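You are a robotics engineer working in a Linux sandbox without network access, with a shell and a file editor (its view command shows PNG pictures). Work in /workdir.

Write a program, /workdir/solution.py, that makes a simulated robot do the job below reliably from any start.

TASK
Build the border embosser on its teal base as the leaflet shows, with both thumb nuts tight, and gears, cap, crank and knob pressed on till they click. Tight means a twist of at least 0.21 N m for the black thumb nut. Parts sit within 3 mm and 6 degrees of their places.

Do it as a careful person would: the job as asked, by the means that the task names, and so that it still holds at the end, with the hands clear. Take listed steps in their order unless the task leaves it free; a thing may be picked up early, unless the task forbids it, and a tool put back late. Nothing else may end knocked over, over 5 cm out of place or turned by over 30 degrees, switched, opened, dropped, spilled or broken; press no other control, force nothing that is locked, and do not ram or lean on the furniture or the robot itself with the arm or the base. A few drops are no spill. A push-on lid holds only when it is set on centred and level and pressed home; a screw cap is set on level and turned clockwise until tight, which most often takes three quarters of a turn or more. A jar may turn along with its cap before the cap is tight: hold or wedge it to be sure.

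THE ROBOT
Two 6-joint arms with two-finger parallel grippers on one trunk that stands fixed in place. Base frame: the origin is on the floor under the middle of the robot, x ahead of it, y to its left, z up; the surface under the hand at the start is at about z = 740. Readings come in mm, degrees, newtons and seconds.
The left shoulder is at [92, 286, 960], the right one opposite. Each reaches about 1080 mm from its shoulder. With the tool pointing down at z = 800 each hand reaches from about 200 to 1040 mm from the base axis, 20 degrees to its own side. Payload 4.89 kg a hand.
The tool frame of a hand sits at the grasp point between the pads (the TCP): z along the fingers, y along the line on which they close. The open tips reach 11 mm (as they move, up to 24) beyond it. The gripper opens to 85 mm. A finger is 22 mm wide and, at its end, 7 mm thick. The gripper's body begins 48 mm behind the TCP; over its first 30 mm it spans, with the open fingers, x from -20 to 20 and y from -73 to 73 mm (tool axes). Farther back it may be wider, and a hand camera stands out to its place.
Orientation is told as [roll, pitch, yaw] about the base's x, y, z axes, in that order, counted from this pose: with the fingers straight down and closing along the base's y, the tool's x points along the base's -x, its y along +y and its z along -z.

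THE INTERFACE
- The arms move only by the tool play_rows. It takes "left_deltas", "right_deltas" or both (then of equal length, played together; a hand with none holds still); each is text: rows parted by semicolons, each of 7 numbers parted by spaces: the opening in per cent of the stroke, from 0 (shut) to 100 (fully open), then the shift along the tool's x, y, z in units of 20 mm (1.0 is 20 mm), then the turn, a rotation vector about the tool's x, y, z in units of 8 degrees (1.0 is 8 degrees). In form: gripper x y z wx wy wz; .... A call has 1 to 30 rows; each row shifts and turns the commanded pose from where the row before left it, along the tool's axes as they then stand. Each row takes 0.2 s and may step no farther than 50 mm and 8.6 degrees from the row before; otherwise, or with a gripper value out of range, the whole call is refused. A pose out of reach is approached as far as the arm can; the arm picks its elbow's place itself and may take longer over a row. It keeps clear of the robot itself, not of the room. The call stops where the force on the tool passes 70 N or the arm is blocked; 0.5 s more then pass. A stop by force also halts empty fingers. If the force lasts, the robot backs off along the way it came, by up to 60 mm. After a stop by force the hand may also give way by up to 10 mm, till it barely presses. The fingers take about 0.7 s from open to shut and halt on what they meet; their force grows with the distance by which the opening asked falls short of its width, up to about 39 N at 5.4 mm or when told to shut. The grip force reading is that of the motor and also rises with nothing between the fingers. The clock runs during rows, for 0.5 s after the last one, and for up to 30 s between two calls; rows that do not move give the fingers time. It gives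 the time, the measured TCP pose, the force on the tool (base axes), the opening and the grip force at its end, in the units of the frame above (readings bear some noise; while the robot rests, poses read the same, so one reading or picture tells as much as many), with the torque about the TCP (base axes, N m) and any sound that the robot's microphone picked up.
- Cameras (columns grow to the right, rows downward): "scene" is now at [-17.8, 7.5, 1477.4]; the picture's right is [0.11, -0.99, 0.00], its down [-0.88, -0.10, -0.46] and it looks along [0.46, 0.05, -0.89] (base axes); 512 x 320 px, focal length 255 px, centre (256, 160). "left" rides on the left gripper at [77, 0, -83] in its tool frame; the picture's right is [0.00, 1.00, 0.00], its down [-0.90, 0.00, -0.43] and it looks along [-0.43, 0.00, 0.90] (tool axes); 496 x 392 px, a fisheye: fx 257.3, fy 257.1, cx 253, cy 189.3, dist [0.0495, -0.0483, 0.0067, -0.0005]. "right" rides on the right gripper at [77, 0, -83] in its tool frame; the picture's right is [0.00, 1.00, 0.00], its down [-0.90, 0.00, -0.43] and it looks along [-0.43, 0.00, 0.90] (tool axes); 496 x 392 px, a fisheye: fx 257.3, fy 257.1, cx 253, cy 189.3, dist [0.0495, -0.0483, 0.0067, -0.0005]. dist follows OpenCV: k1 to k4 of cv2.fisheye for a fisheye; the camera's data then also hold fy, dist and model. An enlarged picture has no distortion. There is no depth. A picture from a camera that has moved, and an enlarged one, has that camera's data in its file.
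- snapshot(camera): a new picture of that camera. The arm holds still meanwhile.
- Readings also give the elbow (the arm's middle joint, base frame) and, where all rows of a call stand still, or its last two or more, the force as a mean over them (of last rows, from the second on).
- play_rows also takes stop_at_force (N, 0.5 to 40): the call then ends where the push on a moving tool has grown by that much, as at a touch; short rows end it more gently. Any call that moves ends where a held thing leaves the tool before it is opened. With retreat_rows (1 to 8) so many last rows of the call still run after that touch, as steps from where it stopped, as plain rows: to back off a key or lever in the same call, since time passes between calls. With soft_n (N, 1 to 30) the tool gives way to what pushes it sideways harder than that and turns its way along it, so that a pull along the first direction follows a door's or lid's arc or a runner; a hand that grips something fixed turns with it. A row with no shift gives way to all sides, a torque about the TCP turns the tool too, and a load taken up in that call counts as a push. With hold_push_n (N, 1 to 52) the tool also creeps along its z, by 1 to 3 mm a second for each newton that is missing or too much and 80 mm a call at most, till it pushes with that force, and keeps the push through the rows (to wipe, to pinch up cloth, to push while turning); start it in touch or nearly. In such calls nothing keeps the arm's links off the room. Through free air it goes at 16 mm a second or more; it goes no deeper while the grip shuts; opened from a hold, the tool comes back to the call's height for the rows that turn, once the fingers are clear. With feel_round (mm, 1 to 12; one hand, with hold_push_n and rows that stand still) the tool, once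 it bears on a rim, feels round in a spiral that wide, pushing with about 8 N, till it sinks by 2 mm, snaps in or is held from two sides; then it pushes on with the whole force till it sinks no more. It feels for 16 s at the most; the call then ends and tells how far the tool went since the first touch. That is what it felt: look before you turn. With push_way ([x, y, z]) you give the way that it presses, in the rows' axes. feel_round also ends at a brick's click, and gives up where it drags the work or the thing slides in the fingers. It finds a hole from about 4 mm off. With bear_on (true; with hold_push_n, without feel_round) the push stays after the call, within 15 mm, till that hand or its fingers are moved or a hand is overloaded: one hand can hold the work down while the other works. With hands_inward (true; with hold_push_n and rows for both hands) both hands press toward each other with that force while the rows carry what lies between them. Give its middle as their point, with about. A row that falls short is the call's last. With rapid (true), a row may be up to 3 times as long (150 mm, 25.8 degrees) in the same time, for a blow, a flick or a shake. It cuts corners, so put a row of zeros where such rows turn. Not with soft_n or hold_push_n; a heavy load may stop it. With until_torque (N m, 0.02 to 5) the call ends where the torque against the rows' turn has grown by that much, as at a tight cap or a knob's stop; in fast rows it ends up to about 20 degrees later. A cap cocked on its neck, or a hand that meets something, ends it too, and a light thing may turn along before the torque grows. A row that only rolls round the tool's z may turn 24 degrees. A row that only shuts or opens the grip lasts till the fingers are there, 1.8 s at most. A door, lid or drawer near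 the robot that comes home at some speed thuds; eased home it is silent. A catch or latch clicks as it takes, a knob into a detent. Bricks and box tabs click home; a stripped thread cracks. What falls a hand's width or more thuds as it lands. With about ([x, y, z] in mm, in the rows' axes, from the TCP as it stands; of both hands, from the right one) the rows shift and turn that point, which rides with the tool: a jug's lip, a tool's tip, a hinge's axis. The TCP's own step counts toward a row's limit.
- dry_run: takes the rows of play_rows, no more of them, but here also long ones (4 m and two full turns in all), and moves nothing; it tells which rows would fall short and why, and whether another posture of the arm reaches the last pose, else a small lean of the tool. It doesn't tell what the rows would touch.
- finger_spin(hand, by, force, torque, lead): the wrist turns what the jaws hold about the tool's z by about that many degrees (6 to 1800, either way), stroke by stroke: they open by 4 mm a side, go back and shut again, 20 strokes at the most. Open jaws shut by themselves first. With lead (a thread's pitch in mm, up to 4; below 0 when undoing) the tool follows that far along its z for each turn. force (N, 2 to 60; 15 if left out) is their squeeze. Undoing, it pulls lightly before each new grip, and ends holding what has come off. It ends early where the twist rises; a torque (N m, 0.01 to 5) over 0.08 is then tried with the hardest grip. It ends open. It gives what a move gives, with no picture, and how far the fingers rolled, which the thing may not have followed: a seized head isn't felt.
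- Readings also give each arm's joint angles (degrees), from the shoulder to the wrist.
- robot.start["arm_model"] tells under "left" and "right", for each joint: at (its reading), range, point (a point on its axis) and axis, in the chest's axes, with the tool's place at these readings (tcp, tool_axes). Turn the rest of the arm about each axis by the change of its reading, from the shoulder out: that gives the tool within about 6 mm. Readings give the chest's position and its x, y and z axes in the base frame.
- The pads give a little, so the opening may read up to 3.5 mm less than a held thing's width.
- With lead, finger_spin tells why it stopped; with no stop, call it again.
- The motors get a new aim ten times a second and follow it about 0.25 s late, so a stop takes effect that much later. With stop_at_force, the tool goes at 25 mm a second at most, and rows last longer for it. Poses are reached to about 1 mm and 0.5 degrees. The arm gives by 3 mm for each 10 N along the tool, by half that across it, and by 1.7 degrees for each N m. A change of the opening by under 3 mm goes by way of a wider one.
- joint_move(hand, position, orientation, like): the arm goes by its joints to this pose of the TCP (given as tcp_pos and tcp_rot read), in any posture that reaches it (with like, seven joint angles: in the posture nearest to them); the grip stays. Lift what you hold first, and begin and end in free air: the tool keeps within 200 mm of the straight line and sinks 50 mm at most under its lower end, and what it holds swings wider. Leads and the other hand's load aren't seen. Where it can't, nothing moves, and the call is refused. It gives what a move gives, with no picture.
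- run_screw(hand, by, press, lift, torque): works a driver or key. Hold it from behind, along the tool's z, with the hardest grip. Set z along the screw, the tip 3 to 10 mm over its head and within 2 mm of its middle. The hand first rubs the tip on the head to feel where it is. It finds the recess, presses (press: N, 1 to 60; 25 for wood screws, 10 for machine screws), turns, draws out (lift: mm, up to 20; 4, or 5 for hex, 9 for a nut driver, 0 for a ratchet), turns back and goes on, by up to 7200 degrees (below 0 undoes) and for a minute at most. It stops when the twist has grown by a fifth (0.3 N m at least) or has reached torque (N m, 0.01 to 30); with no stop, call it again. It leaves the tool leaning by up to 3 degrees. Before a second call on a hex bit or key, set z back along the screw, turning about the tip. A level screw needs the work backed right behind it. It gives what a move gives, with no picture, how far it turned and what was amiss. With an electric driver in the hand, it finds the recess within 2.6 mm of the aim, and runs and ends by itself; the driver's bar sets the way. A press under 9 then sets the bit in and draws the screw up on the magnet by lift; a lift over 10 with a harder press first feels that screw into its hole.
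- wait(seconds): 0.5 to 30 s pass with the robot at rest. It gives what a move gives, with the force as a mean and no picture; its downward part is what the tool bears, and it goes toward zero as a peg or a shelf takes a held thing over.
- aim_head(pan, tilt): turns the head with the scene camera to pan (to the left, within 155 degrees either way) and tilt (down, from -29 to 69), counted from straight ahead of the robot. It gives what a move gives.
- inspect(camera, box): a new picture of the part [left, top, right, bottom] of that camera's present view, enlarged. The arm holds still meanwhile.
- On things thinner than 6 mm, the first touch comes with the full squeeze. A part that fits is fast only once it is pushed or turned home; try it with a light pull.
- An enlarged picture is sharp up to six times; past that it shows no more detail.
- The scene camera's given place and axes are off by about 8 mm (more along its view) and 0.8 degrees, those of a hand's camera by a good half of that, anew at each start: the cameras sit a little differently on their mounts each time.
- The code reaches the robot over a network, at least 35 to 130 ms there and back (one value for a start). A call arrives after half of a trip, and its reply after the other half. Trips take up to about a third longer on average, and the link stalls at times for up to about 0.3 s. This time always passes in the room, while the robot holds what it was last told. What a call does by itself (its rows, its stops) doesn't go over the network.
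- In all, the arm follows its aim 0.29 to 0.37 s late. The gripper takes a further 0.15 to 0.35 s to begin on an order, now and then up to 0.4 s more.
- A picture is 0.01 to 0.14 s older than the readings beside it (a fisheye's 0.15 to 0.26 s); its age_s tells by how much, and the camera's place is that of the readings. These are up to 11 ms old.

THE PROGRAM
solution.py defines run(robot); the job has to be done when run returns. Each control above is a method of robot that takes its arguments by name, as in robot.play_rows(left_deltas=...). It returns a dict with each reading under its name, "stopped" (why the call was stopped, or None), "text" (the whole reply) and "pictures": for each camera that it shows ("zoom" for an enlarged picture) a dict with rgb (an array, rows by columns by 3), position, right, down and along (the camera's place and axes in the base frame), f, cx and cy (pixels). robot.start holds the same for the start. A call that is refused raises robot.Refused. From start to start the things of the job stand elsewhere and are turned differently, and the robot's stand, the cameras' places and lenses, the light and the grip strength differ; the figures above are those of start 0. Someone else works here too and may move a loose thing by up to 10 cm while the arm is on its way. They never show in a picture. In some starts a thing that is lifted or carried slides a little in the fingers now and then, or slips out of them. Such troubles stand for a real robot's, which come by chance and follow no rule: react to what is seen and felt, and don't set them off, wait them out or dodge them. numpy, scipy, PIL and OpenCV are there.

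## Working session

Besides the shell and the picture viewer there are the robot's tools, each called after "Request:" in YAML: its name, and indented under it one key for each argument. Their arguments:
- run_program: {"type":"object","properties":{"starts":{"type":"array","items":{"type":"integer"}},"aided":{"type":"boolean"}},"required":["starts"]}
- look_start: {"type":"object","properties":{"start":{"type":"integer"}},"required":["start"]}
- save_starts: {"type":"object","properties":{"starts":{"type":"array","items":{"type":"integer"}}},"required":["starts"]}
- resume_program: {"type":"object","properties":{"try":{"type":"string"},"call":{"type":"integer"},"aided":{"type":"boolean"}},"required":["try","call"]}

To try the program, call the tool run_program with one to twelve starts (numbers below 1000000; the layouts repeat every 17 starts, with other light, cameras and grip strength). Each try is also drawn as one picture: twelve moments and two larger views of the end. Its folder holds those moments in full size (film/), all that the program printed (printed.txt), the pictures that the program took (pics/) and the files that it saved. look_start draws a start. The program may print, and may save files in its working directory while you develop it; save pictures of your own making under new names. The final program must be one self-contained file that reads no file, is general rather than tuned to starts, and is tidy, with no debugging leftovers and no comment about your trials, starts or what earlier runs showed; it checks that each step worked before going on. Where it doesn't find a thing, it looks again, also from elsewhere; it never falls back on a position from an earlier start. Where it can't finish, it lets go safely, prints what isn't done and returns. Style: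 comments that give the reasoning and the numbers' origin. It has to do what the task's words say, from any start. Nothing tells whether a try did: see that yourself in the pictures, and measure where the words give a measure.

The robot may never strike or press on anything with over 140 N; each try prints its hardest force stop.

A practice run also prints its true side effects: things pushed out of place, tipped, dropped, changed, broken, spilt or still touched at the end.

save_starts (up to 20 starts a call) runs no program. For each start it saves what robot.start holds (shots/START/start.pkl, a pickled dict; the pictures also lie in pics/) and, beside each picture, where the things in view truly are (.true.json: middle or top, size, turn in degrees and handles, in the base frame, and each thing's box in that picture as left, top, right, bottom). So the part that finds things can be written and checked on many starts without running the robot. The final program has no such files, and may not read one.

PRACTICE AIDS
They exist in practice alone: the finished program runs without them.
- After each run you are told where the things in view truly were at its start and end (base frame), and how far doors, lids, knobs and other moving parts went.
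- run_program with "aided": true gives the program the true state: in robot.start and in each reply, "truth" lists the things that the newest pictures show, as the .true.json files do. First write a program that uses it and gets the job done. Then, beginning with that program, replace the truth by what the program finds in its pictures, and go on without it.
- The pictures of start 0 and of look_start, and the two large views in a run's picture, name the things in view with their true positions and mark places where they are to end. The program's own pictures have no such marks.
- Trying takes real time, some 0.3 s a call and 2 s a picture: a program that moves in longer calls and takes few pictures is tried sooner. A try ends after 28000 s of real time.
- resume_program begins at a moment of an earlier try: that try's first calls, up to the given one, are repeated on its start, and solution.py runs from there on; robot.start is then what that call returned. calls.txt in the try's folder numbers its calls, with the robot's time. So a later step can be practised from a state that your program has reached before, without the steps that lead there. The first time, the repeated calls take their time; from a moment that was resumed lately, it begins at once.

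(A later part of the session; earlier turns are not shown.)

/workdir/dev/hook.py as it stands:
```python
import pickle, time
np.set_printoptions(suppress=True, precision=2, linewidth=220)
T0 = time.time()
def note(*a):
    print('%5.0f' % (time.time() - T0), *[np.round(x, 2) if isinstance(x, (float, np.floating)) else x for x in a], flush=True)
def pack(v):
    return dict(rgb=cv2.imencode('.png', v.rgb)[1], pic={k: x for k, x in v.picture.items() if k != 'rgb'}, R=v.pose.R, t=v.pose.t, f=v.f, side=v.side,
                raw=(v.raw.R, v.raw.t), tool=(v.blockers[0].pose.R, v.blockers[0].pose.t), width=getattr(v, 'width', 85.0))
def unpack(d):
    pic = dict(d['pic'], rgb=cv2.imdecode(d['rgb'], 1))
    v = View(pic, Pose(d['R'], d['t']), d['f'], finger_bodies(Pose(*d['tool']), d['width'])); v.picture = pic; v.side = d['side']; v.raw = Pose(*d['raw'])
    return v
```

```bash
cd /workdir && ls -la . src dev && cat build.sh && wc -l src/*.py dev/*.py
```

```text
.:
total 88
drwxr-xr-x  9 agent agent  4096 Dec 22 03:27 .
drwxr-xr-x 22 root  root   4096 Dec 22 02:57 ..
-rwxr-xr-x  1 agent agent   155 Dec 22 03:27 build.sh
drwxr-xr-x  2 agent agent  4096 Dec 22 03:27 dev
-rw-r--r--  1 agent agent   593 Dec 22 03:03 mont.py
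drwxr-xr-x  2 agent agent  4096 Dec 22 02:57 pics
drwxr-xr-x  8 agent agent  4096 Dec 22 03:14 runs
drwxr-xr-x 19 agent agent  4096 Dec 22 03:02 shots
-rw-r--r--  1 agent agent 40199 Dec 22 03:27 solution.py
drwxr-xr-x  2 agent agent  4096 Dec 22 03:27 src
drwxr-xr-x  3 agent agent  4096 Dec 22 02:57 start0
drwxr-xr-x  2 agent agent  4096 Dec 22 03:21 tmp

dev:
total 92
drwxr-xr-x 2 agent agent  4096 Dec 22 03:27 .
drwxr-xr-x 9 agent agent  4096 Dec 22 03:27 ..
-rw-r--r-- 1 agent agent  3841 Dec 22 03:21 base0.py
-rw-r--r-- 1 agent agent   320 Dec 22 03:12 cal006.npy
-rw-r--r-- 1 agent agent   368 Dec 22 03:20 cal007.npy
-rw-r--r-- 1 agent agent  1384 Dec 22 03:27 collect.py
-rw-r--r-- 1 agent agent   770 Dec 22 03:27 hook.py
-rw-r--r-- 1 agent agent 38815 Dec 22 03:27 lib.py
-rw-r--r-- 1 agent agent  1004 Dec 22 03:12 t1.py
-rw-r--r-- 1 agent agent   279 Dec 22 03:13 t2.py
-rw-r--r-- 1 agent agent  1823 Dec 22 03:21 t3.py
-rw-r--r-- 1 agent agent   484 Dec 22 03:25 t4.py
-rw-r--r-- 1 agent agent  4380 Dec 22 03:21 vis0.py

src:
total 60
drwxr-xr-x 2 agent agent  4096 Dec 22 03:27 .
drwxr-xr-x 9 agent agent  4096 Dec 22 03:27 ..
-rw-r--r-- 1 agent agent  2203 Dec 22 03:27 00_head.py
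-rw-r--r-- 1 agent agent  8087 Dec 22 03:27 10_shapes.py
-rw-r--r-- 1 agent agent  4575 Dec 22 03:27 20_view.py
-rw-r--r-- 1 agent agent  1405 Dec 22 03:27 30_fit.py
-rw-r--r-- 1 agent agent 12952 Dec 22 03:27 40_arm.py
-rw-r--r-- 1 agent agent  8823 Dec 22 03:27 50_moves.py
#!/bin/bash
# build.sh [extra dev file...]: concatenates the sources
cd /workdir; cat src/*.py dev/hook.py > dev/lib.py; cat dev/lib.py "$@" > solution.py
   83 src/00_head.py
  180 src/10_shapes.py
   93 src/20_view.py
   23 src/30_fit.py
  259 src/40_arm.py
  184 src/50_moves.py
   71 dev/base0.py
   26 dev/collect.py
   12 dev/hook.py
  834 dev/lib.py
   21 dev/t1.py
    7 dev/t2.py
   31 dev/t3.py
    8 dev/t4.py
   74 dev/vis0.py
 1906 total
```

```bash
cd /workdir && cat src/00_head.py src/10_shapes.py src/20_view.py src/30_fit.py
```

```text
"""Builds the border embosser on its teal base, in the order of its leaflet.

All lengths are mm, all angles degrees. Unless told otherwise, places are in the kit's frame:
its origin lies on the table under the middle of the base's two round holes, x points along the
base's yellow arrow, z up. Each arm finds this frame with its own camera, so that the errors
of its readings and of its camera's mount drop out.
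"""
import itertools

import cv2
import numpy as np
from scipy import ndimage
from scipy.optimize import least_squares
from scipy.spatial.transform import Rotation

X, Y, Z = np.eye(3)


class Trouble(Exception):
    """A step did not work out."""


def unit(v):
    v = np.asarray(v, float)
    return v / np.maximum(np.linalg.norm(v, axis=-1, keepdims=True), 1e-9)


def turn(vector):
    """The rotation matrix of a rotation vector in degrees."""
    return cv2.Rodrigues(np.radians(np.asarray(vector, float)))[0]


def turn_vector(R):
    return np.degrees(Rotation.from_matrix(R).as_rotvec())


def angle_between(a, b):
    return np.degrees(np.arccos(np.clip(np.sum(unit(a) * unit(b), -1), -1, 1)))


def wrap(angle, period=360):
    return (angle + period / 2) % period - period / 2


class Pose:
    """A rigid placement: p -> R p + t."""

    def __init__(self, R=None, t=(0, 0, 0)):
        self.R = np.eye(3) if R is None else np.asarray(R, float)
        self.t = np.asarray(t, float)

    def __matmul__(self, other):
        return Pose(self.R @ other.R, self.R @ other.t + self.t)

    def __call__(self, points):
        return np.asarray(points, float) @ self.R.T + self.t

    def local(self, points):
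        return (np.asarray(points, float) - self.t) @ self.R

    def inverse(self):
        return Pose(self.R.T, -self.t @ self.R)

    def shifted(self, by):
        return Pose(self.R, self.t + by)

    def turned(self, vector, about):
        R = turn(vector)
        return Pose(R @ self.R, about + R @ (self.t - about))

    @property
    def axis(self):
        return self.R[:, 2]

    @property
    def tilt(self):
        return angle_between(self.axis, Z)

    @property
    def yaw(self):
        return np.degrees(np.arctan2(self.R[1, 0], self.R[0, 0]))


# ---------------------------------------------------------------------------------------------
# Shapes. The dimensions are those of the kit, measured in close views from several sides.
# ---------------------------------------------------------------------------------------------

def line_samples(a, b, step):
    """Points and tangents along a line; the ends are left out, for corners are blurred."""
    a, b = np.asarray(a, float), np.asarray(b, float)
    n = max(2, round(np.linalg.norm(b - a) / step))
    return a + (b - a) * ((np.arange(n) + 0.5) / n)[:, None], np.tile(unit(b - a), (n, 1))


def ring_samples(x, y, z, r, step):
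    n = max(10, round(2 * np.pi * r / step))
    a = np.arange(n) * 2 * np.pi / n
    return (np.stack([x + r * np.cos(a), y + r * np.sin(a), z + 0 * a], 1),
            np.stack([-np.sin(a), np.cos(a), 0 * a], 1))


def outline_samples(corners, step):
    return joined([line_samples(a, b, step) for a, b in zip(corners, corners[1:] + corners[:1])])


def rectangle(x0, x1, y0, y1, z):
    return [(x0, y0, z), (x1, y0, z), (x1, y1, z), (x0, y1, z)]


def joined(samples):
    return tuple(np.concatenate(part) for part in zip(*samples))


def cone(z0, z1, r0, r1=None, x=0.0, y=0.0, colour=None, outline=True):
    return dict(round=True, lo=(x, y, z0), hi=(x, y, z1), r0=r0, r1=r0 if r1 is None else r1,
                colour=colour, outline=outline)


def box(x0, x1, y0, y1, z0, z1, colour=None, outline=True):
    return dict(round=False, lo=(x0, y0, z0), hi=(x1, y1, z1), r0=0, r1=0,
                colour=colour, outline=outline)


class Shape:
    """A union of boxes and of cones along z, with the edges that a camera can see on it."""

    def __init__(self, solids, rings=(), colour=None, step=1.6):
        self.solids, self.step = solids, step
        self.round = np.array([s["round"] for s in solids])
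        lo, hi = (np.array([s[k] for s in solids], float) for k in ("lo", "hi"))
        self.mid, self.half = (lo + hi) / 2, (hi - lo) / 2
        self.r = np.array([(s["r0"] + s["r1"]) / 2 for s in solids])
        self.colours = [s["colour"] or colour for s in solids]
        edges, hull = [], []
        for ring in rings:
            z, r, x, y = (*ring, 0, 0)[:4]
            edges.append(ring_samples(x, y, z, r, step))
        for s in solids:
            (x0, y0, z0), (x1, y1, z1) = s["lo"], s["hi"]
            if s["round"]:
                hull += [ring_samples(x0, y0, z, r, r / 4)[0]
                         for z, r in ((z0, s["r0"]), (z1, s["r1"]))]
                continue
            faces = [rectangle(x0, x1, y0, y1, z) for z in (z0, z1)]
            hull += faces
            if s["outline"]:
                edges += [outline_samples(face, step) for face in faces]
                edges += [line_samples(a, b, step) for a, b in zip(*faces)]
        self.fixed_edges = joined(edges) if edges else (np.zeros((0, 3)), np.zeros((0, 3)))
        self.hull = np.concatenate(hull)
        self.centre = (self.hull.min(0) + self.hull.max(0)) / 2
        self.reach = np.linalg.norm(self.hull - self.centre, axis=1).max()
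        self.height = self.hull[:, 2].max()

    def distance(self, points):
        """How far each point lies outside the shape (negative inside)."""
        d = np.abs(points[:, None] - self.mid) - self.half
        radial = np.hypot(d[..., 0], d[..., 1]) - self.r
        d[..., 0] = np.where(self.round, radial, d[..., 0])
        d[..., 1] = np.where(self.round, -1e3, d[..., 1])
        outside = np.sqrt((np.maximum(d, 0) ** 2).sum(2))
        return (outside + np.minimum(d.max(2), 0)).min(1)

    def hits(self, eye, points, shrink=0.0):
        """For each solid, where the ray from eye through each point enters it, as a share of
        the way to that point; infinite where it misses."""
        way = (points - eye)[:, None]
        way = np.where(np.abs(way) < 1e-9, 1e-9, way)
        start, half = eye - self.mid, self.half - shrink
        a, b = (-half - start) / way, (half - start) / way
        near, far = np.minimum(a, b), np.maximum(a, b)
        square = (way[..., :2] ** 2).sum(2)
        closest = -(way[..., :2] * start[:, :2]).sum(2) / square
        spread = closest ** 2 - ((start[:, :2] ** 2).sum(1) - (self.r - shrink) ** 2) / square
        root = np.sqrt(np.maximum(spread, 0))
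        enter = np.maximum(np.where(self.round, closest - root, near[..., :2].max(2)), near[..., 2])
        leave = np.minimum(np.where(self.round, closest + root, far[..., :2].min(2)), far[..., 2])
        return np.where((enter < leave) & (leave > 0), enter, np.inf)

    def hides(self, eye, points, shrink=0.25):
        return self.hits(eye, points, shrink).min(1) < 1

    def edges(self, eye):
        """The creases and the outlines of round sides that are seen from eye."""
        found = [self.fixed_edges]
        for s in self.solids:
            if not (s["round"] and s["outline"]):
                continue
            (x, y, z0), z1, r0, r1 = s["lo"], s["hi"][2], s["r0"], s["r1"]
            r_at_eye = r0 + (r1 - r0) * (eye[2] - z0) / (z1 - z0)
            cosine = r_at_eye / max(np.hypot(eye[0] - x, eye[1] - y), 1e-6)
            if abs(cosine) >= 1:
                continue
            for side in (1, -1):
                a = np.arctan2(eye[1] - y, eye[0] - x) + side * np.arccos(cosine)
                c, n = np.cos(a), np.sin(a)
                found.append(line_samples((x + r0 * c, y + r0 * n, z0),
                                          (x + r1 * c, y + r1 * n, z1), self.step))
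        points, tangents = joined(found)
        seen = ~self.hides(eye, points)
        return points[seen], tangents[seen]


BOARD_TOP, BASE_TOP = 11.0, 27.0
BOARD = (-184.5, 74.5, -319.3, 319.3)
TABLE = (-239.0, 555.0, -650.0, 650.0)
BASE = (-59.4, 47.5, -89.0, 89.0)
BRIDGE_START_X = -130.0
SHAFT_Y, POST_Y, SLOT_X = 15.83, 68.0, 32.62
POST_TOP = 107.0

# The flat marks on the base's top by which the cameras are calibrated.
BASE_MARKS = joined(
    [outline_samples(rectangle(*BASE, BASE_TOP), 9),
     outline_samples([(-56.34, -11.84, BASE_TOP), (-56.34, 11.84, BASE_TOP),
                      (-42.32, 0, BASE_TOP)], 4)]
    + [ring_samples(0, side * SHAFT_Y, BASE_TOP, 6.18, 2) for side in (1, -1)]
    + [outline_samples(rectangle(x - 6.33, x + 6.33, -15.2, 15.2, BASE_TOP), 4)
       for x in (SLOT_X, -SLOT_X)])


class Body:
    """A shape at a place."""

    def __init__(self, shape, pose=None):
        self.shape, self.pose = shape, pose or Pose()

    @property
    def centre(self):
        return self.pose(self.shape.centre)

    def hides(self, eye, points, shrink=0.25):
        return self.shape.hides(self.pose.local(eye), self.pose.local(points), shrink)


def fixtures():
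    """The table, the board with its pegs and holders, the base and the leaflet."""
    on = BOARD_TOP
    bodies = [Body(Shape([box(*TABLE, -30, 0)], step=4)),
              Body(Shape([box(*BOARD, 0, on)], step=3)),
              Body(Shape([box(*BASE, on, BASE_TOP)], step=3))]
    small = [box(-152, -132, -269, -261.5, on, on + 18)]
    for side in (1, -1):
        small += [cone(BASE_TOP, POST_TOP, 4, y=side * POST_Y),
                  cone(on, on + 14, 3.5, x=35, y=side * 135),
                  cone(on, on + 8, 3.5, x=-141, y=side * 135),
                  cone(on, on + 12, 3.5, x=-141, y=side * (208 - 5 * side)),
                  cone(on, on + 10, 3.5, x=-53, y=side * 271),
                  box(19, 51, side * 203 - 16, side * 203 + 16, on, on + 15),
                  box(24.5, 45.5, side * 271 - 19.5, side * 271 + 19.5, on, on + 8),
                  box(-155, -105, side * 43 - 4.5, side * 43 + 4.5, on, on + 8)]
    for s in small:
        rings = [(z, s["r0"], *s["lo"][:2]) for z in (s["lo"][2], s["hi"][2])] if s["round"] else []
        bodies.append(Body(Shape([s], rings)))
    # The leaflet leans back by 31 degrees; its stand fills the room behind it.
    bodies.append(Body(Shape([box(0, 160, -213, 213, 0, 308)], step=4),
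                       Pose(turn(31 * Y), (121, 0, 0))))
    return bodies


FIXTURES = fixtures()


# ---------------------------------------------------------------------------------------------
# Pictures
# ---------------------------------------------------------------------------------------------

def given_axes(picture):
    u, _, vt = np.linalg.svd(np.array([picture[k] for k in ("right", "down", "along")], float).T)
    return u @ vt


class View:
    """A picture without distortion, with its camera's pose."""

    def __init__(self, picture, pose, f=None, blockers=()):
        self.rgb = np.ascontiguousarray(picture["rgb"])
        self.pose, self.f = pose, f or picture["f"]
        self.centre = np.array([picture["cx"], picture["cy"]], float)
        self.size = np.array(self.rgb.shape[1::-1])
        self.blockers = list(blockers)
        # The logarithm gives edges on black parts and in shadows their due weight.
        self.tone = cv2.GaussianBlur(100 * np.log(self.rgb.astype(np.float32) + 30), (0, 0), 0.7)

    @property
    def eye(self):
        return self.pose.t

    def project(self, points):
        q = self.pose.local(points)
        return q[..., :2] / np.maximum(q[..., 2:], 1e-3) * self.f + self.centre

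    def rays(self, pixels):
        flat = (np.asarray(pixels, float) - self.centre) / self.f
        return np.concatenate([flat, np.ones_like(flat[..., :1])], -1) @ self.pose.R.T

    def on_level(self, pixels, z):
        rays = self.rays(pixels)
        return self.eye + rays * (z - self.eye[2]) / np.minimum(rays[..., 2:], -1e-6)

    def inside(self, pixels, margin=2):
        return ((pixels >= margin) & (pixels <= self.size - 1 - margin)).all(-1)

    def pixel_size(self, point):
        return self.pose.local(point)[2] / self.f

    def sample(self, image, pixels):
        pixels = pixels.astype(np.float32)
        return cv2.remap(image, pixels[..., 0], pixels[..., 1], cv2.INTER_LINEAR)

    def normals(self, points, tangents):
        along = unit(self.project(points + 0.01 * tangents) - self.project(points))
        return np.stack([along[:, 1], -along[:, 0]], 1)

    def find_edges(self, points, tangents, reach):
        """Looks across each expected edge, reach pixels to either side, for the real one.
        Gives where it is, its normal and its contrast (0 where there is none)."""
        pixels, normals = self.project(points), self.normals(points, tangents)
        steps = np.arange(-np.ceil(reach) - 1.5, np.ceil(reach) + 1.6, 0.5)
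        tones = self.sample(self.tone, pixels[:, None] + normals[:, None] * steps[:, None])
        slope, steps = np.linalg.norm(tones[:, 2:] - tones[:, :-2], axis=2), steps[1:-1]
        before, here, after = slope[:, :-2], slope[:, 1:-1], slope[:, 2:]
        peaks = np.where((here >= before) & (here > after), here, 0)
        best = (np.sqrt(peaks) * np.exp(-0.5 * (steps[1:-1] / reach) ** 2)).argmax(1)
        a, b, c, contrast = (m[np.arange(len(best)), best] for m in (before, here, after, peaks))
        offset = steps[best + 1] + 0.25 * np.clip((a - c) / np.minimum(a - 2 * b + c, -1e-6), -1, 1)
        return (pixels + normals * offset[:, None], normals,
                contrast * self.inside(pixels, reach + 3))


def find_base(view, around, span, cell, yaws):
    """Where the teal base and the bridge in front of it lie on the wooden board: the best match
    of their plan with the picture laid flat. Gives the kit's pose and the match (0 to 1)."""
    steps = np.arange(-span, span + 1, cell)
    flat = around + steps[:, None, None] * X + steps[None, :, None] * Y
    rgb = view.sample(view.rgb, view.project(flat)).astype(np.float32) + 1
    # Green against red is +0.35 on the teal, -0.15 on wood, about 0 on the table and on paper.
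    teal = np.clip(np.log(rgb[..., 1] / rgb[..., 0]), -0.15, 0.3)
    steps = np.arange(-165, 166, cell)
    cells = steps[:, None, None] * X + steps[None, :, None] * Y
    best = (-1, None)
    for yaw in yaws:
        x, y, _ = np.moveaxis(cells @ turn(yaw * Z) + 45 * -X, -1, 0)
        plan = ((x > BASE[0]) & (x < BASE[1]) & (abs(y) < BASE[3])
                | (abs(x - BRIDGE_START_X) < 19) & (abs(y) < 86))
        near = (x > -165) & (x < 68) & (abs(y) < 115)
        pattern = np.where(near, plan - plan[near].mean(), 0).astype(np.float32)
        match = cv2.filter2D(teal, -1, pattern, borderType=cv2.BORDER_CONSTANT)
        match /= 0.45 * pattern[plan].sum()
        at = np.unravel_index(match.argmax(), match.shape)
        if match[at] > best[0]:
            R = turn(yaw * Z)
            best = (match[at], Pose(R, flat[at] + R @ (45 * X) - BASE_TOP * Z))
    return best[1], best[0]


def pose_step(views, matches, about, reach, spread, pull=np.zeros(6)):
    """The small motion that brings model edges onto the edges found. spread is how far each of
    its shifts and turns is trusted to stay near pull."""
    rows, misses = [], []
    for view, (points, found, normals, contrast) in zip(views, matches):
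        use = contrast > 4
        points, found, normals = points[use], found[use], normals[use]
        q = view.pose.local(points)
        slope = np.column_stack([normals, -(normals * q[:, :2]).sum(1) / q[:, 2]])
        slope = (slope * view.f / q[:, 2:]) @ view.pose.R.T
        rows.append(np.hstack([slope, np.radians(np.cross(points - about, slope))]))
        misses.append(((found - view.project(points)) * normals).sum(1))
    rows, misses = np.concatenate(rows), np.concatenate(misses)
    stiffness = np.diag(1 / np.asarray(spread, float) ** 2) if np.ndim(spread) == 1 else spread
    step, scale = np.zeros(6), max(0.4, reach / 4)
    for k in range(4):
        # Neighbouring points err alike, hence the small weight; far-off ones count less still.
        weights = 0.25 / scale ** 2 / (1 + ((misses - rows @ step) / (scale * (2 if k else 4))) ** 2) ** 2
        step = np.linalg.solve(rows.T * weights @ rows + stiffness,
                               rows.T @ (weights * misses) + stiffness @ pull)
    return Pose().turned(step[3:], about).shifted(step[:3])
```

```bash
cd /workdir && cat src/40_arm.py src/50_moves.py dev/hook.py dev/collect.py
```

```text
# ---------------------------------------------------------------------------------------------
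# The arms
# ---------------------------------------------------------------------------------------------

DOWN = np.diag([-1.0, 1.0, -1.0])  # the tool's axes at roll, pitch and yaw 0
STROKE = 85.0
CAMERA = Pose(turn(-25.56 * Y) @ turn(90 * Z), (77, 0, -83))  # as given, in the tool's frame


def tool_axes(yaw, pitch=0.0, roll=0.0):
    return Rotation.from_euler("xyz", [roll, pitch, yaw], degrees=True).as_matrix() @ DOWN


def tip_depth(width):
    """How far the tips reach beyond the TCP: they swing on 57 mm links, 11 mm when open."""
    return 24.2 - 57.15 + np.sqrt(57.15 ** 2 - (width / 2 - 6) ** 2)


def finger_bodies(tool, width):
    """The fingers, as far as they can block the hand camera's view."""
    tip, solids = tip_depth(width), []
    for side in (1, -1):
        for x, inner, outer, z0, z1 in ((11.5, -0.2, 7.5, -38, 0.3), (9, 0, 14, -38, -6),
                                        (20, -1, 34, -75, -37)):
            y0, y1 = sorted(side * (width / 2 + y) for y in (inner, outer))
            solids.append(box(-x, x, y0, y1, tip + z0, tip + z1, outline=False))
    return [Body(Shape(solids), tool)]


def hand_balls(width, fine):
    """Balls (x, y, z, radius) in the tool's frame that cover the gripper at this opening."""
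    tip, half = tip_depth(width), width / 2
    balls = [(0, 0, z, 39) for z in (-125, -150, -175)]
    balls += [(-42, 0, -94, 22), (-42, 0, -110, 22), (81, 0, -99, 23), (52, 0, -113, 10)]
    balls += [(0, y, z, 24) for y, z in ((0, -70), (20, -85), (-20, -85))]
    elbow = np.array([66 + 0.11 * width, -68 - 0.0025 * width ** 2])
    for side in (1, -1):
        knuckle = np.array([half + 16, tip - 52])
        for share in (0, 0.33, 0.66, 1):
            y, z = knuckle + share * (elbow - (10, 0) - knuckle)
            balls += [(x, side * y, z, 13) for x in (-8, 8)]
        balls += [(x, side * (half + 6), tip - 46, 8) for x in (-9, 9)]
        if not fine:
            balls += [(x, side * (half + 6), tip - z, 9) for x in (-4, 4) for z in (6, 18, 30)]
            continue
        for y in (1.5, 5.5):
            rim = [(x, 1.5) for x in (-7, -3.5, 0, 3.5, 7)] + [(x, 2.6) for x in (-8.9, 8.9)]
            rim += [(x, z) for x in (-9.5, 9.5) for z in (5, 9, 13, 18, 23, 29, 35)]
            balls += [(x, side * (half + y), tip - z, 1.5) for x, z in rim]
        balls += [(x, side * (half + 3.5), tip - z, 3.5) for x in (-4, 4) for z in (6, 12, 19, 26, 33)]
        balls += [(x, side * (half + 10), tip - z, 3.7) for x in (-4.5, 0, 4.5)
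                  for z in (10, 15, 21, 27, 34)]
    return np.array(balls, float)


def clearance(points, radii, bodies, enough=30.0):
    """For each row of balls, the least gap to any of the bodies, counted up to enough."""
    rows, flat = len(points), points.reshape(-1, 3)
    radii = np.broadcast_to(radii, points.shape[:2]).ravel()
    gaps = np.full(len(flat), enough)
    low, high = flat.min(0), flat.max(0)
    for body in bodies:
        corners = body.pose(body.shape.hull)
        lo, hi = corners.min(0) - enough, corners.max(0) + enough
        if (lo > high + radii.max()).any() or (hi < low - radii.max()).any():
            continue
        near = np.flatnonzero((np.maximum(lo - flat, flat - hi).max(1) < radii))
        if len(near):
            gap = body.shape.distance(body.pose.local(flat[near])) - radii[near]
            gaps[near] = np.minimum(gaps[near], gap)
    return gaps.reshape(rows, -1).min(1)


def stacked(poses):
    return np.array([p.R for p in poses]), np.array([p.t for p in poses])


def placed(poses, points):
    R, t = stacked(poses)
    return np.einsum("nij,mj->nmi", R, points) + t[:, None]


def blend(a, b, step, angle, long_way=False):
    """Poses from a (left out) to b. Roll, pitch and yaw change evenly, so that the tool never
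    tilts farther than at either end."""
    start, end = (Rotation.from_matrix(p.R @ DOWN).as_euler("xyz", degrees=True) for p in (a, b))
    change = wrap(end - start)
    if long_way:
        change[2] -= 360 * np.sign(change[2])
    n = max(1, int(np.ceil(max(np.linalg.norm(b.t - a.t) / step, abs(change).sum() / angle))))
    shares = np.arange(1, n + 1)[:, None] / n
    turns = Rotation.from_euler("xyz", start + shares * change, degrees=True).as_matrix() @ DOWN
    return [Pose(R, t) for R, t in zip(turns, a.t + shares * (b.t - a.t))]


class Arm:
    # Links, from the robot's arm model: upper arm, forearm, the wrist's offset to the side,
    # its second link, and from there to the TCP.
    UPPER, FORE, SIDE, WRIST, TOOL = 425.0, 392.2, 134.0, 100.0, 242.0

    def __init__(self, robot, side):
        self.robot, self.side, self.sign = robot, side, 1 if side == "left" else -1
        self.reply = robot.start
        self.root = (np.array(robot.start["chest position"])
                     + robot.start["arm_model"][side]["point"][0])
        self.other = None
        self.opening = STROKE
        self.kit = Pose()  # the kit's frame in this arm's readings
        self.lean = np.eye(3)  # the readings' error in orientation
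        self.mount = np.zeros(7)  # the camera's error: shift, turn and focal length in per cent
        self.bias = np.zeros(3)  # the TCP as it reads, less where the camera's data put it

    def reading(self, name):
        return np.array(self.reply[f"{self.side}_{name}"], float)

    @property
    def raw_pose(self):
        roll, pitch, yaw = self.reading("tcp_rot")
        return Pose(tool_axes(yaw, pitch, roll), self.reading("tcp_pos"))

    @property
    def pose(self):
        raw = self.raw_pose
        return self.kit.inverse() @ Pose(self.lean @ raw.R, raw.t)

    @property
    def width(self):
        return float(self.reading("width"))

    @property
    def force(self):
        return self.reading("contact_force") @ self.kit.R

    def posture(self, poses):
        """For each tool pose: whether the arm takes it well within its joints' ranges, the
        wrist's roll, and balls that cover the links."""
        R, t = stacked(poses)
        root, z = self.kit.local(self.root), R[:, :, 2]
        wrist = t - self.TOOL * z - root
        far = np.maximum(np.hypot(wrist[:, 0], wrist[:, 1]), self.SIDE + 1)
        swing = np.arctan2(wrist[:, 1], wrist[:, 0]) + self.sign * np.arcsin(self.SIDE / far)
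        out = np.stack([np.cos(swing), np.sin(swing), 0 * swing], 1)
        across = np.cross(Z, out)
        link = np.cross(z, across)
        bend = np.linalg.norm(link, axis=1)
        link = unit(link)
        end = wrist - self.WRIST * link
        r, h = (end * out).sum(1), end[:, 2]
        cosine = (r * r + h * h - self.UPPER ** 2 - self.FORE ** 2) / (2 * self.UPPER * self.FORE)
        fold = np.arccos(np.clip(cosine, -1, 1))
        lift = np.arctan2(r, h) - np.arctan2(self.FORE * np.sin(fold),
                                             self.UPPER + self.FORE * cosine)
        pitch = np.degrees(lift + fold + np.arctan2(link[:, 2], (link * out).sum(1)))
        roll = np.degrees(np.arctan2((R[:, :, 0] * np.cross(z, link)).sum(1),
                                     -(R[:, :, 0] * link).sum(1)))
        # The ranges of the arm model, less a margin; near bend 0 the wrist would whirl round.
        fine = ((np.degrees(fold) > 15) & (np.degrees(fold) < 157) & (np.degrees(lift) > -85)
                & (pitch > -55) & (pitch < 260) & (abs(roll) < 168) & (bend > 0.4) & (r > 60))
        elbow = self.UPPER * (np.sin(lift)[:, None] * out + np.cos(lift)[:, None] * Z)
        inward = -self.sign * across
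        first = end - (self.SIDE - 7) * inward
        balls = [(0 * out, 70), (70 * inward, 65), (elbow + 20 * inward, 60)]
        balls += [(s * elbow + 138 * inward, 60 + 6 * abs(2 * s - 1)) for s in np.linspace(0, 1, 7)]
        balls += [(elbow + 7 * inward + s * (first - elbow - 7 * inward), 48)
                  for s in np.linspace(0, 1, 8)]
        balls += [(first + 60 * inward, 46), (end, 46), (end - 20 * link, 44),
                  (wrist - 50 * link, 44), (wrist, 46), (wrist - 20 * z, 44), (wrist + 40 * z, 41)]
        return (fine, roll, np.stack([b[0] for b in balls], 1) + root,
                np.array([b[1] for b in balls], float))

    def balls(self, poses, width, fine=False):
        """Whether each pose is in reach, the wrist's roll, and balls for the links and hand."""
        ok, roll, links, radii = self.posture(poses)
        hand = hand_balls(width, fine)
        return (ok, roll, np.concatenate([links, placed(poses, hand[:, :3])], 1),
                np.concatenate([radii, hand[:, 3]]))

    def reachable(self, poses):
        """Whether each pose is in reach and clear of the other arm and of the head's pillar."""
        ok, roll, points, radii = self.balls(poses, 60)
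        _, _, others, other_radii = self.other.balls([self.other.pose], 60)
        pillar = self.kit.local([(-70, 0, z) for z in range(700, 1551, 60)])
        others = np.concatenate([others[0], pillar])
        other_radii = np.concatenate([other_radii, np.full(len(pillar), 75)])
        squares = ((points ** 2).sum(2)[..., None] - 2 * points @ others.T + (others ** 2).sum(1))
        gaps = np.sqrt(np.maximum(squares, 0)) - radii[:, None] - other_radii
        # The hand must also keep off its own arm's shoulder and upper arm (the first ten balls).
        own = (np.linalg.norm(points[:, 20:, None] - points[:, None, :10], axis=3)
               - radii[20:, None] - radii[:10])
        return ok & (gaps.min((1, 2)) > 15) & (own.min((1, 2)) > 5), roll

    def call(self, control, **arguments):
        reply = getattr(self.robot, control)(**arguments)
        self.reply = self.other.reply = reply
        return reply

    def play(self, path, opening=None, rest=0, **options):
        """Plays the poses as rows, then rest rows that stand still. Gives why it stopped."""
        if opening is not None:
            self.opening = opening
        grip = 100 * np.clip(self.opening / STROKE, 0, 1)
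        rows, at = [], self.pose
        for pose in path:
            step = at.inverse() @ pose
            rows.append([grip, *step.t / 20, *turn_vector(step.R) / 8])
            at = pose
        rows += [[grip, 0, 0, 0, 0, 0, 0]] * rest
        for first in range(0, len(rows), 30):
            text = "; ".join(" ".join(f"{v:.5f}" for v in row) for row in rows[first:first + 30])
            stopped = self.call("play_rows", **{f"{self.side}_deltas": text}, **options)["stopped"]
            if stopped:
                return stopped
        return None

    def line(self, goal, opening=None, rest=0, step=45, **options):
        return self.play(blend(self.pose, goal, step, 8.4), opening, rest, **options)

    def set_fingers(self, opening):
        self.play([], opening, rest=1)
        self.play([], rest=1)

    def settle(self, goal, within=0.35):
        """A long move ends a millimetre or two off; short ones take that away."""
        for _ in range(4):
            off = self.pose.inverse() @ goal
            if np.linalg.norm(off.t) < within and np.linalg.norm(turn_vector(off.R)) < 0.25:
                return
            self.line(goal, rest=1)

    def camera_pose(self, picture, raw, kit, lean, mount):
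        """Where the hand camera truly was, in the kit's frame."""
        tool = lean @ raw.R
        axes = tool @ turn(mount[3:6]) @ raw.R.T @ given_axes(picture)
        place = picture["position"] - raw.R @ CAMERA.t + self.bias + tool @ (CAMERA.t + mount[:3])
        return kit.inverse() @ Pose(axes, place)

    def aimed(self, target, R, distance, off_axis=(0, 0)):
        """The tool's pose from which the camera sees target at these angles right and down."""
        way = CAMERA.R @ unit([*np.tan(np.radians(off_axis)), 1])
        return Pose(R, target - R @ (CAMERA.t + self.mount[:3] + distance * way))

    def look(self, target, size):
        """An enlarged picture, about size mm wide at the target."""
        lens = self.robot.start["pictures"][self.side]
        x, y, z = (self.pose @ CAMERA.shifted(self.mount[:3])).local(target)
        off = np.arctan2(np.hypot(x, y), z)
        middle = (lens["cx"], lens["cy"]) + lens["f"] * off * unit([x, y])
        limit = np.array(lens["rgb"].shape[1::-1])
        half = np.clip(lens["f"] * np.arctan(size / 2 / np.linalg.norm([x, y, z])), 30, 150)
        middle = np.clip(middle, 40, limit - 40)
        lo, hi = np.maximum(middle - half, 0), np.minimum(middle + half, limit)
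        picture = self.robot.inspect(camera=self.side, box=[*map(float, lo), *map(float, hi)])
        picture, raw = picture["pictures"]["zoom"], self.raw_pose
        view = View(picture, self.camera_pose(picture, raw, self.kit, self.lean, self.mount),
                    picture["f"] * (1 + self.mount[6] / 100), finger_bodies(self.pose, self.width))
        view.picture, view.raw, view.side = picture, raw, self.side
        return view


# ---------------------------------------------------------------------------------------------
# Getting about
# ---------------------------------------------------------------------------------------------

def shape_balls(shape):
    """Points on a shape's outside, close enough that no peg passes between them."""
    return np.concatenate([shape.hull, shape.fixed_edges[0][::3]]
                          + [shape.edges(shape.centre + 300 * way)[0][::3] for way in (X, Y)])


def gaps_along(arm, poses, width, bodies, load=None, fine=False, enough=30.0):
    """The least gap at each pose between the bodies and the arm with its load."""
    _, _, points, radii = arm.balls(poses, width, fine)
    if load:
        skin = load.pose(shape_balls(load.shape))
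        points = np.concatenate([points, placed(poses, skin)], 1)
        radii = np.concatenate([radii, np.zeros(len(skin))])
    return clearance(points, radii, bodies, enough)


def find_path(arm, start, goal, width, bodies, load=None):
    """A clear way: straight if it can be, else over the top, else by way of the open room above
    the arm's half of the board. Near its ends it may be as tight as they are."""
    ends = gaps_along(arm, [start, goal], width, bodies, load)

    def raised(pose, z):
        return pose.shifted(max(z - pose.t[2], 0) * Z)

    def upright(pose, z):
        yaw = Rotation.from_matrix(pose.R @ DOWN).as_euler("xyz", degrees=True)[2]
        return Pose(tool_axes(yaw), raised(pose, z).t)

    routes = [[]] + [[raised(start, z), raised(goal, z)] for z in (160, 210, 270, 350)]
    for x, y, z in ((-70, 90, 270), (-60, 250, 300), (-150, 0, 300), (30, 330, 380)):
        hub = Pose(DOWN, (x, arm.sign * y, z))
        routes += [[hub], [raised(start, z), hub, raised(goal, z)],
                   [raised(start, z - 80), upright(start, z), hub, upright(goal, z),
                    raised(goal, z - 80)]]
    for route, long_way in itertools.product(routes, (False, True)):
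        stops = [start, *route, goal]
        legs = [(a, b) for a, b in zip(stops, stops[1:])
                if np.linalg.norm(a.t - b.t) + np.linalg.norm(a.R - b.R) > 1e-3]
        if not legs:
            return []
        most = np.argmax([np.linalg.norm(a.R - b.R) for a, b in legs])
        path, dense = ([p for k, leg in enumerate(legs)
                        for p in blend(*leg, step, 8.4, long_way and k == most)] for step in (45, 15))
        ok, roll = arm.reachable([start] + dense)
        ok[:np.argmax(ok)] = ok.any()
        if not ok.all() or abs(np.diff(roll)).max() > 60:
            continue
        places = stacked(dense)[1]
        needed = np.minimum.reduce([np.full(len(dense), 18.0)] + [
            gap - 1 + 0.05 * np.linalg.norm(places - end.t, axis=1)
            for gap, end in zip(ends, (start, goal))])
        if (gaps_along(arm, dense, width, bodies, load) >= needed).all():
            return path
    return None


def travel(arm, goal, bodies, load=None, opening=None, rest=3):
    """Goes there by a clear way. Three rows of rest let the arm stand still for a picture."""
    width = max(arm.width, opening or 0)
    path = find_path(arm, arm.pose, goal, width, bodies, load)
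    if path is None:
        raise Trouble(f"the {arm.side} hand has no clear way")
    stopped = arm.play(path, opening, rest)
    if stopped or np.linalg.norm(arm.pose.t - goal.t) > 10:
        raise Trouble(f"the {arm.side} hand did not get there: {stopped}")


def park(arm, bodies):
    """High above its own side, where it is in the way of neither the other arm nor the head."""
    goal = arm.kit.inverse() @ Pose(DOWN, arm.root + (390, arm.sign * 20, 200))
    if np.linalg.norm(arm.pose.t - goal.t) > 20:
        travel(arm, goal, bodies, rest=0)


def head_view(robot, picture, frame=None):
    pose = Pose(given_axes(picture), picture["position"])
    return View(picture, frame.inverse() @ pose if frame else pose)


def locate_kit(robot, arms):
    """Finds the kit roughly with the head camera; looks round if it is not in sight."""
    picture = robot.start["pictures"]["scene"]
    for pan, tilt in ((0, 55), (25, 50), (-25, 50), (0, 40), (None, None)):
        # The table's top is at about z = 740, and the arms reach from 200 to 1040 mm ahead.
        kit, match = find_base(head_view(robot, picture), np.array([600, 0, 740 + BASE_TOP]),
                               560, 5, range(-180, 180, 4))
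        if match > 0.45:
            for arm in arms:
                arm.kit = kit
            return
        if pan is None:
            raise Trouble("the teal base is not in sight")
        arms[0].call("aim_head", pan=pan, tilt=tilt)
        picture = robot.snapshot(camera="scene")["pictures"]["scene"]


# Before the parts are found, keep above the tallest one, a roller that stands on the board.
UNKNOWN_PARTS = Body(Shape([box(*TABLE, 0, 124)], step=100))


def calibrate(arm):
    """Finds the kit's frame and the errors of the arm's camera from views of the base's top.
    The views differ in turn, tilt, distance and place in the picture, for each of these tells
    one pair of errors apart."""
    bodies = FIXTURES + [UNKNOWN_PARTS]
    points, tangents = BASE_MARKS
    middle = np.array([-6, 0, BASE_TOP])
    shots = []

    def solve(free):
        # The spread of each unknown: the kit's place and yaw, the readings' lean, the mount.
        spread = np.array([20, 20, 10, 3, 0.2, 0.2, 0.2, 8, 8, 10, 0.7, 0.7, 0.7, 1.0])

        def errors(x):
            kit = Pose(turn(x[3] * Z), x[:3])
            rows = [(x - prior) / spread]
            for view, (found, normals, contrast) in shots:
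                view.pose = arm.camera_pose(view.picture, view.raw, kit, turn(x[4:7]), x[7:])
                view.f = view.picture["f"] * (1 + x[13] / 100)
                miss = ((view.project(points) - found) * normals).sum(1)[contrast > 4]
                # The points of one view share its pose's noise, so each counts for little.
                rows.append(0.4 * miss)
            return np.concatenate(rows)

        fit = least_squares(errors, free, loss="soft_l1", f_scale=0.4, x_scale=spread)
        arm.kit = Pose(turn(fit.x[3] * Z), fit.x[:3])
        arm.lean, arm.mount = turn(fit.x[4:7]), fit.x[7:]
        return fit.x, np.median(abs(fit.fun[len(free):])) / 0.4

    unknowns = prior = np.r_[arm.kit.t, arm.kit.yaw, np.zeros(10)]
    inward = -arm.sign
    for yaw, pitch, distance, off_axis in (
            (0, 15, 380, (0, -10)), (0, 0, 400, (30 * inward, -10)), (0, -25, 285, (0, -8)),
            (0, 0, 400, (-30 * inward, -10)), (85 * inward, 0, 245, (0, -10)),
            (150 * inward, 10, 300, (0, -8)), (-80 * inward, 0, 300, (0, -15))):
        goal = arm.aimed(middle, tool_axes(yaw, pitch), distance, off_axis)
        if find_path(arm, arm.pose, goal, STROKE, bodies) is None:
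            continue
        travel(arm, goal, bodies, opening=STROKE)
        view = arm.look(middle, 215 if shots else 330)
        if not shots:
            shift, match = find_base(view, middle, 200, 2, range(-6, 7, 2))
            if match < 0.4:
                continue
            view.pose = shift.inverse() @ view.pose
        seen = ~view.blockers[0].hides(view.eye, points)
        for reach in (10, 7, 5, 3, 2):
            edges = view.find_edges(points, tangents, reach)
            edges[2][~seen] = 0
            step = pose_step([view], [(points, *edges)], middle, reach, np.r_[[20] * 3, [5] * 3])
            view.pose = step.inverse() @ view.pose
        miss = abs(((view.project(points) - edges[0]) * edges[1]).sum(1))
        if ((miss < 0.7) & (edges[2] > 4)).mean() < 0.6:
            continue
        shots.append((view, edges))
        arm.bias = np.mean([v.raw.t + v.raw.R @ CAMERA.t - v.picture["position"]
                            for v, _ in shots], 0)
        unknowns, miss = solve(unknowns)
    if len(shots) < 4 or miss > 0.6:
        raise Trouble(f"the {arm.side} camera could not be calibrated on the base")
    note("calibrated", arm.side, len(shots), miss, unknowns)
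    return [view for view, _ in shots]


def survey_views(arm, bodies):
    """Pictures of the arm's half of the table, each patch from above and from its neighbour."""
    views = []
    for x, y, beside in ((-135, 110, 330), (75, 110, 330), (75, 330, 110), (-135, 330, 110)):
        patch = np.array([x, arm.sign * y, 15])
        eye = np.array([min(x, 40), arm.sign * y, 430])
        for pitch in (10, 20, 0):
            R = tool_axes(0, pitch)
            goal = Pose(R, eye - R @ CAMERA.t)
            if find_path(arm, arm.pose, goal, STROKE, bodies) is not None:
                travel(arm, goal, bodies, opening=STROKE)
                views += [arm.look(patch, 265), arm.look(np.array([x, arm.sign * beside, 15]), 265)]
                break
    return views


import pickle, time
np.set_printoptions(suppress=True, precision=2, linewidth=220)
T0 = time.time()
def note(*a):
    print('%5.0f' % (time.time() - T0), *[np.round(x, 2) if isinstance(x, (float, np.floating)) else x for x in a], flush=True)
def pack(v):
    return dict(rgb=cv2.imencode('.png', v.rgb)[1], pic={k: x for k, x in v.picture.items() if k != 'rgb'}, R=v.pose.R, t=v.pose.t, f=v.f, side=v.side,
                raw=(v.raw.R, v.raw.t), tool=(v.blockers[0].pose.R, v.blockers[0].pose.t), width=getattr(v, 'width', 85.0))
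def unpack(d):
    pic = dict(d['pic'], rgb=cv2.imdecode(d['rgb'], 1))
    v = View(pic, Pose(d['R'], d['t']), d['f'], finger_bodies(Pose(*d['tool']), d['width'])); v.picture = pic; v.side = d['side']; v.raw = Pose(*d['raw'])
    return v
def run(robot):
    arms = [Arm(robot, 'left'), Arm(robot, 'right')]
    arms[0].other, arms[1].other = arms[1], arms[0]
    out = dict(truth=robot.start.get('truth'), calib={}, survey=[], close=[])
    try:
        locate_kit(robot, arms); note(arms[0].kit.t, arms[0].kit.yaw)
        bodies = FIXTURES + [UNKNOWN_PARTS]
        for arm in arms:
            park(arm.other, bodies)
            out['calib'][arm.side] = [pack(v) for v in calibrate(arm)]
            out[arm.side] = (arm.kit.R, arm.kit.t, arm.lean, arm.mount, arm.bias)
            out['survey'] += [pack(v) for v in survey_views(arm, bodies)]
            n = 0
            for t in robot.start['truth']:
                c = arm.kit.local(t['centre'])
                if c[1] * arm.sign < 0 or (t['tilt'] < 5 and (n >= 2 or np.random.rand() < 0.6)): continue
                n += t['tilt'] < 5
                vs = []
                for yaw, pitch in ((-60 * arm.sign, 0), (30 * arm.sign, 10), (0, 20), (-100 * arm.sign, 15)):
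                    goal = arm.aimed(c, tool_axes(yaw, pitch), 265, (0, -3))
                    if len(vs) < 2 and find_path(arm, arm.pose, goal, 85, bodies) is not None:
                        travel(arm, goal, bodies); vs.append(pack(arm.look(c, 130)))
                out['close'].append((t, vs))
    finally:
        pickle.dump(out, open('data.pkl', 'wb'))
        print(' ' * 2500)
```

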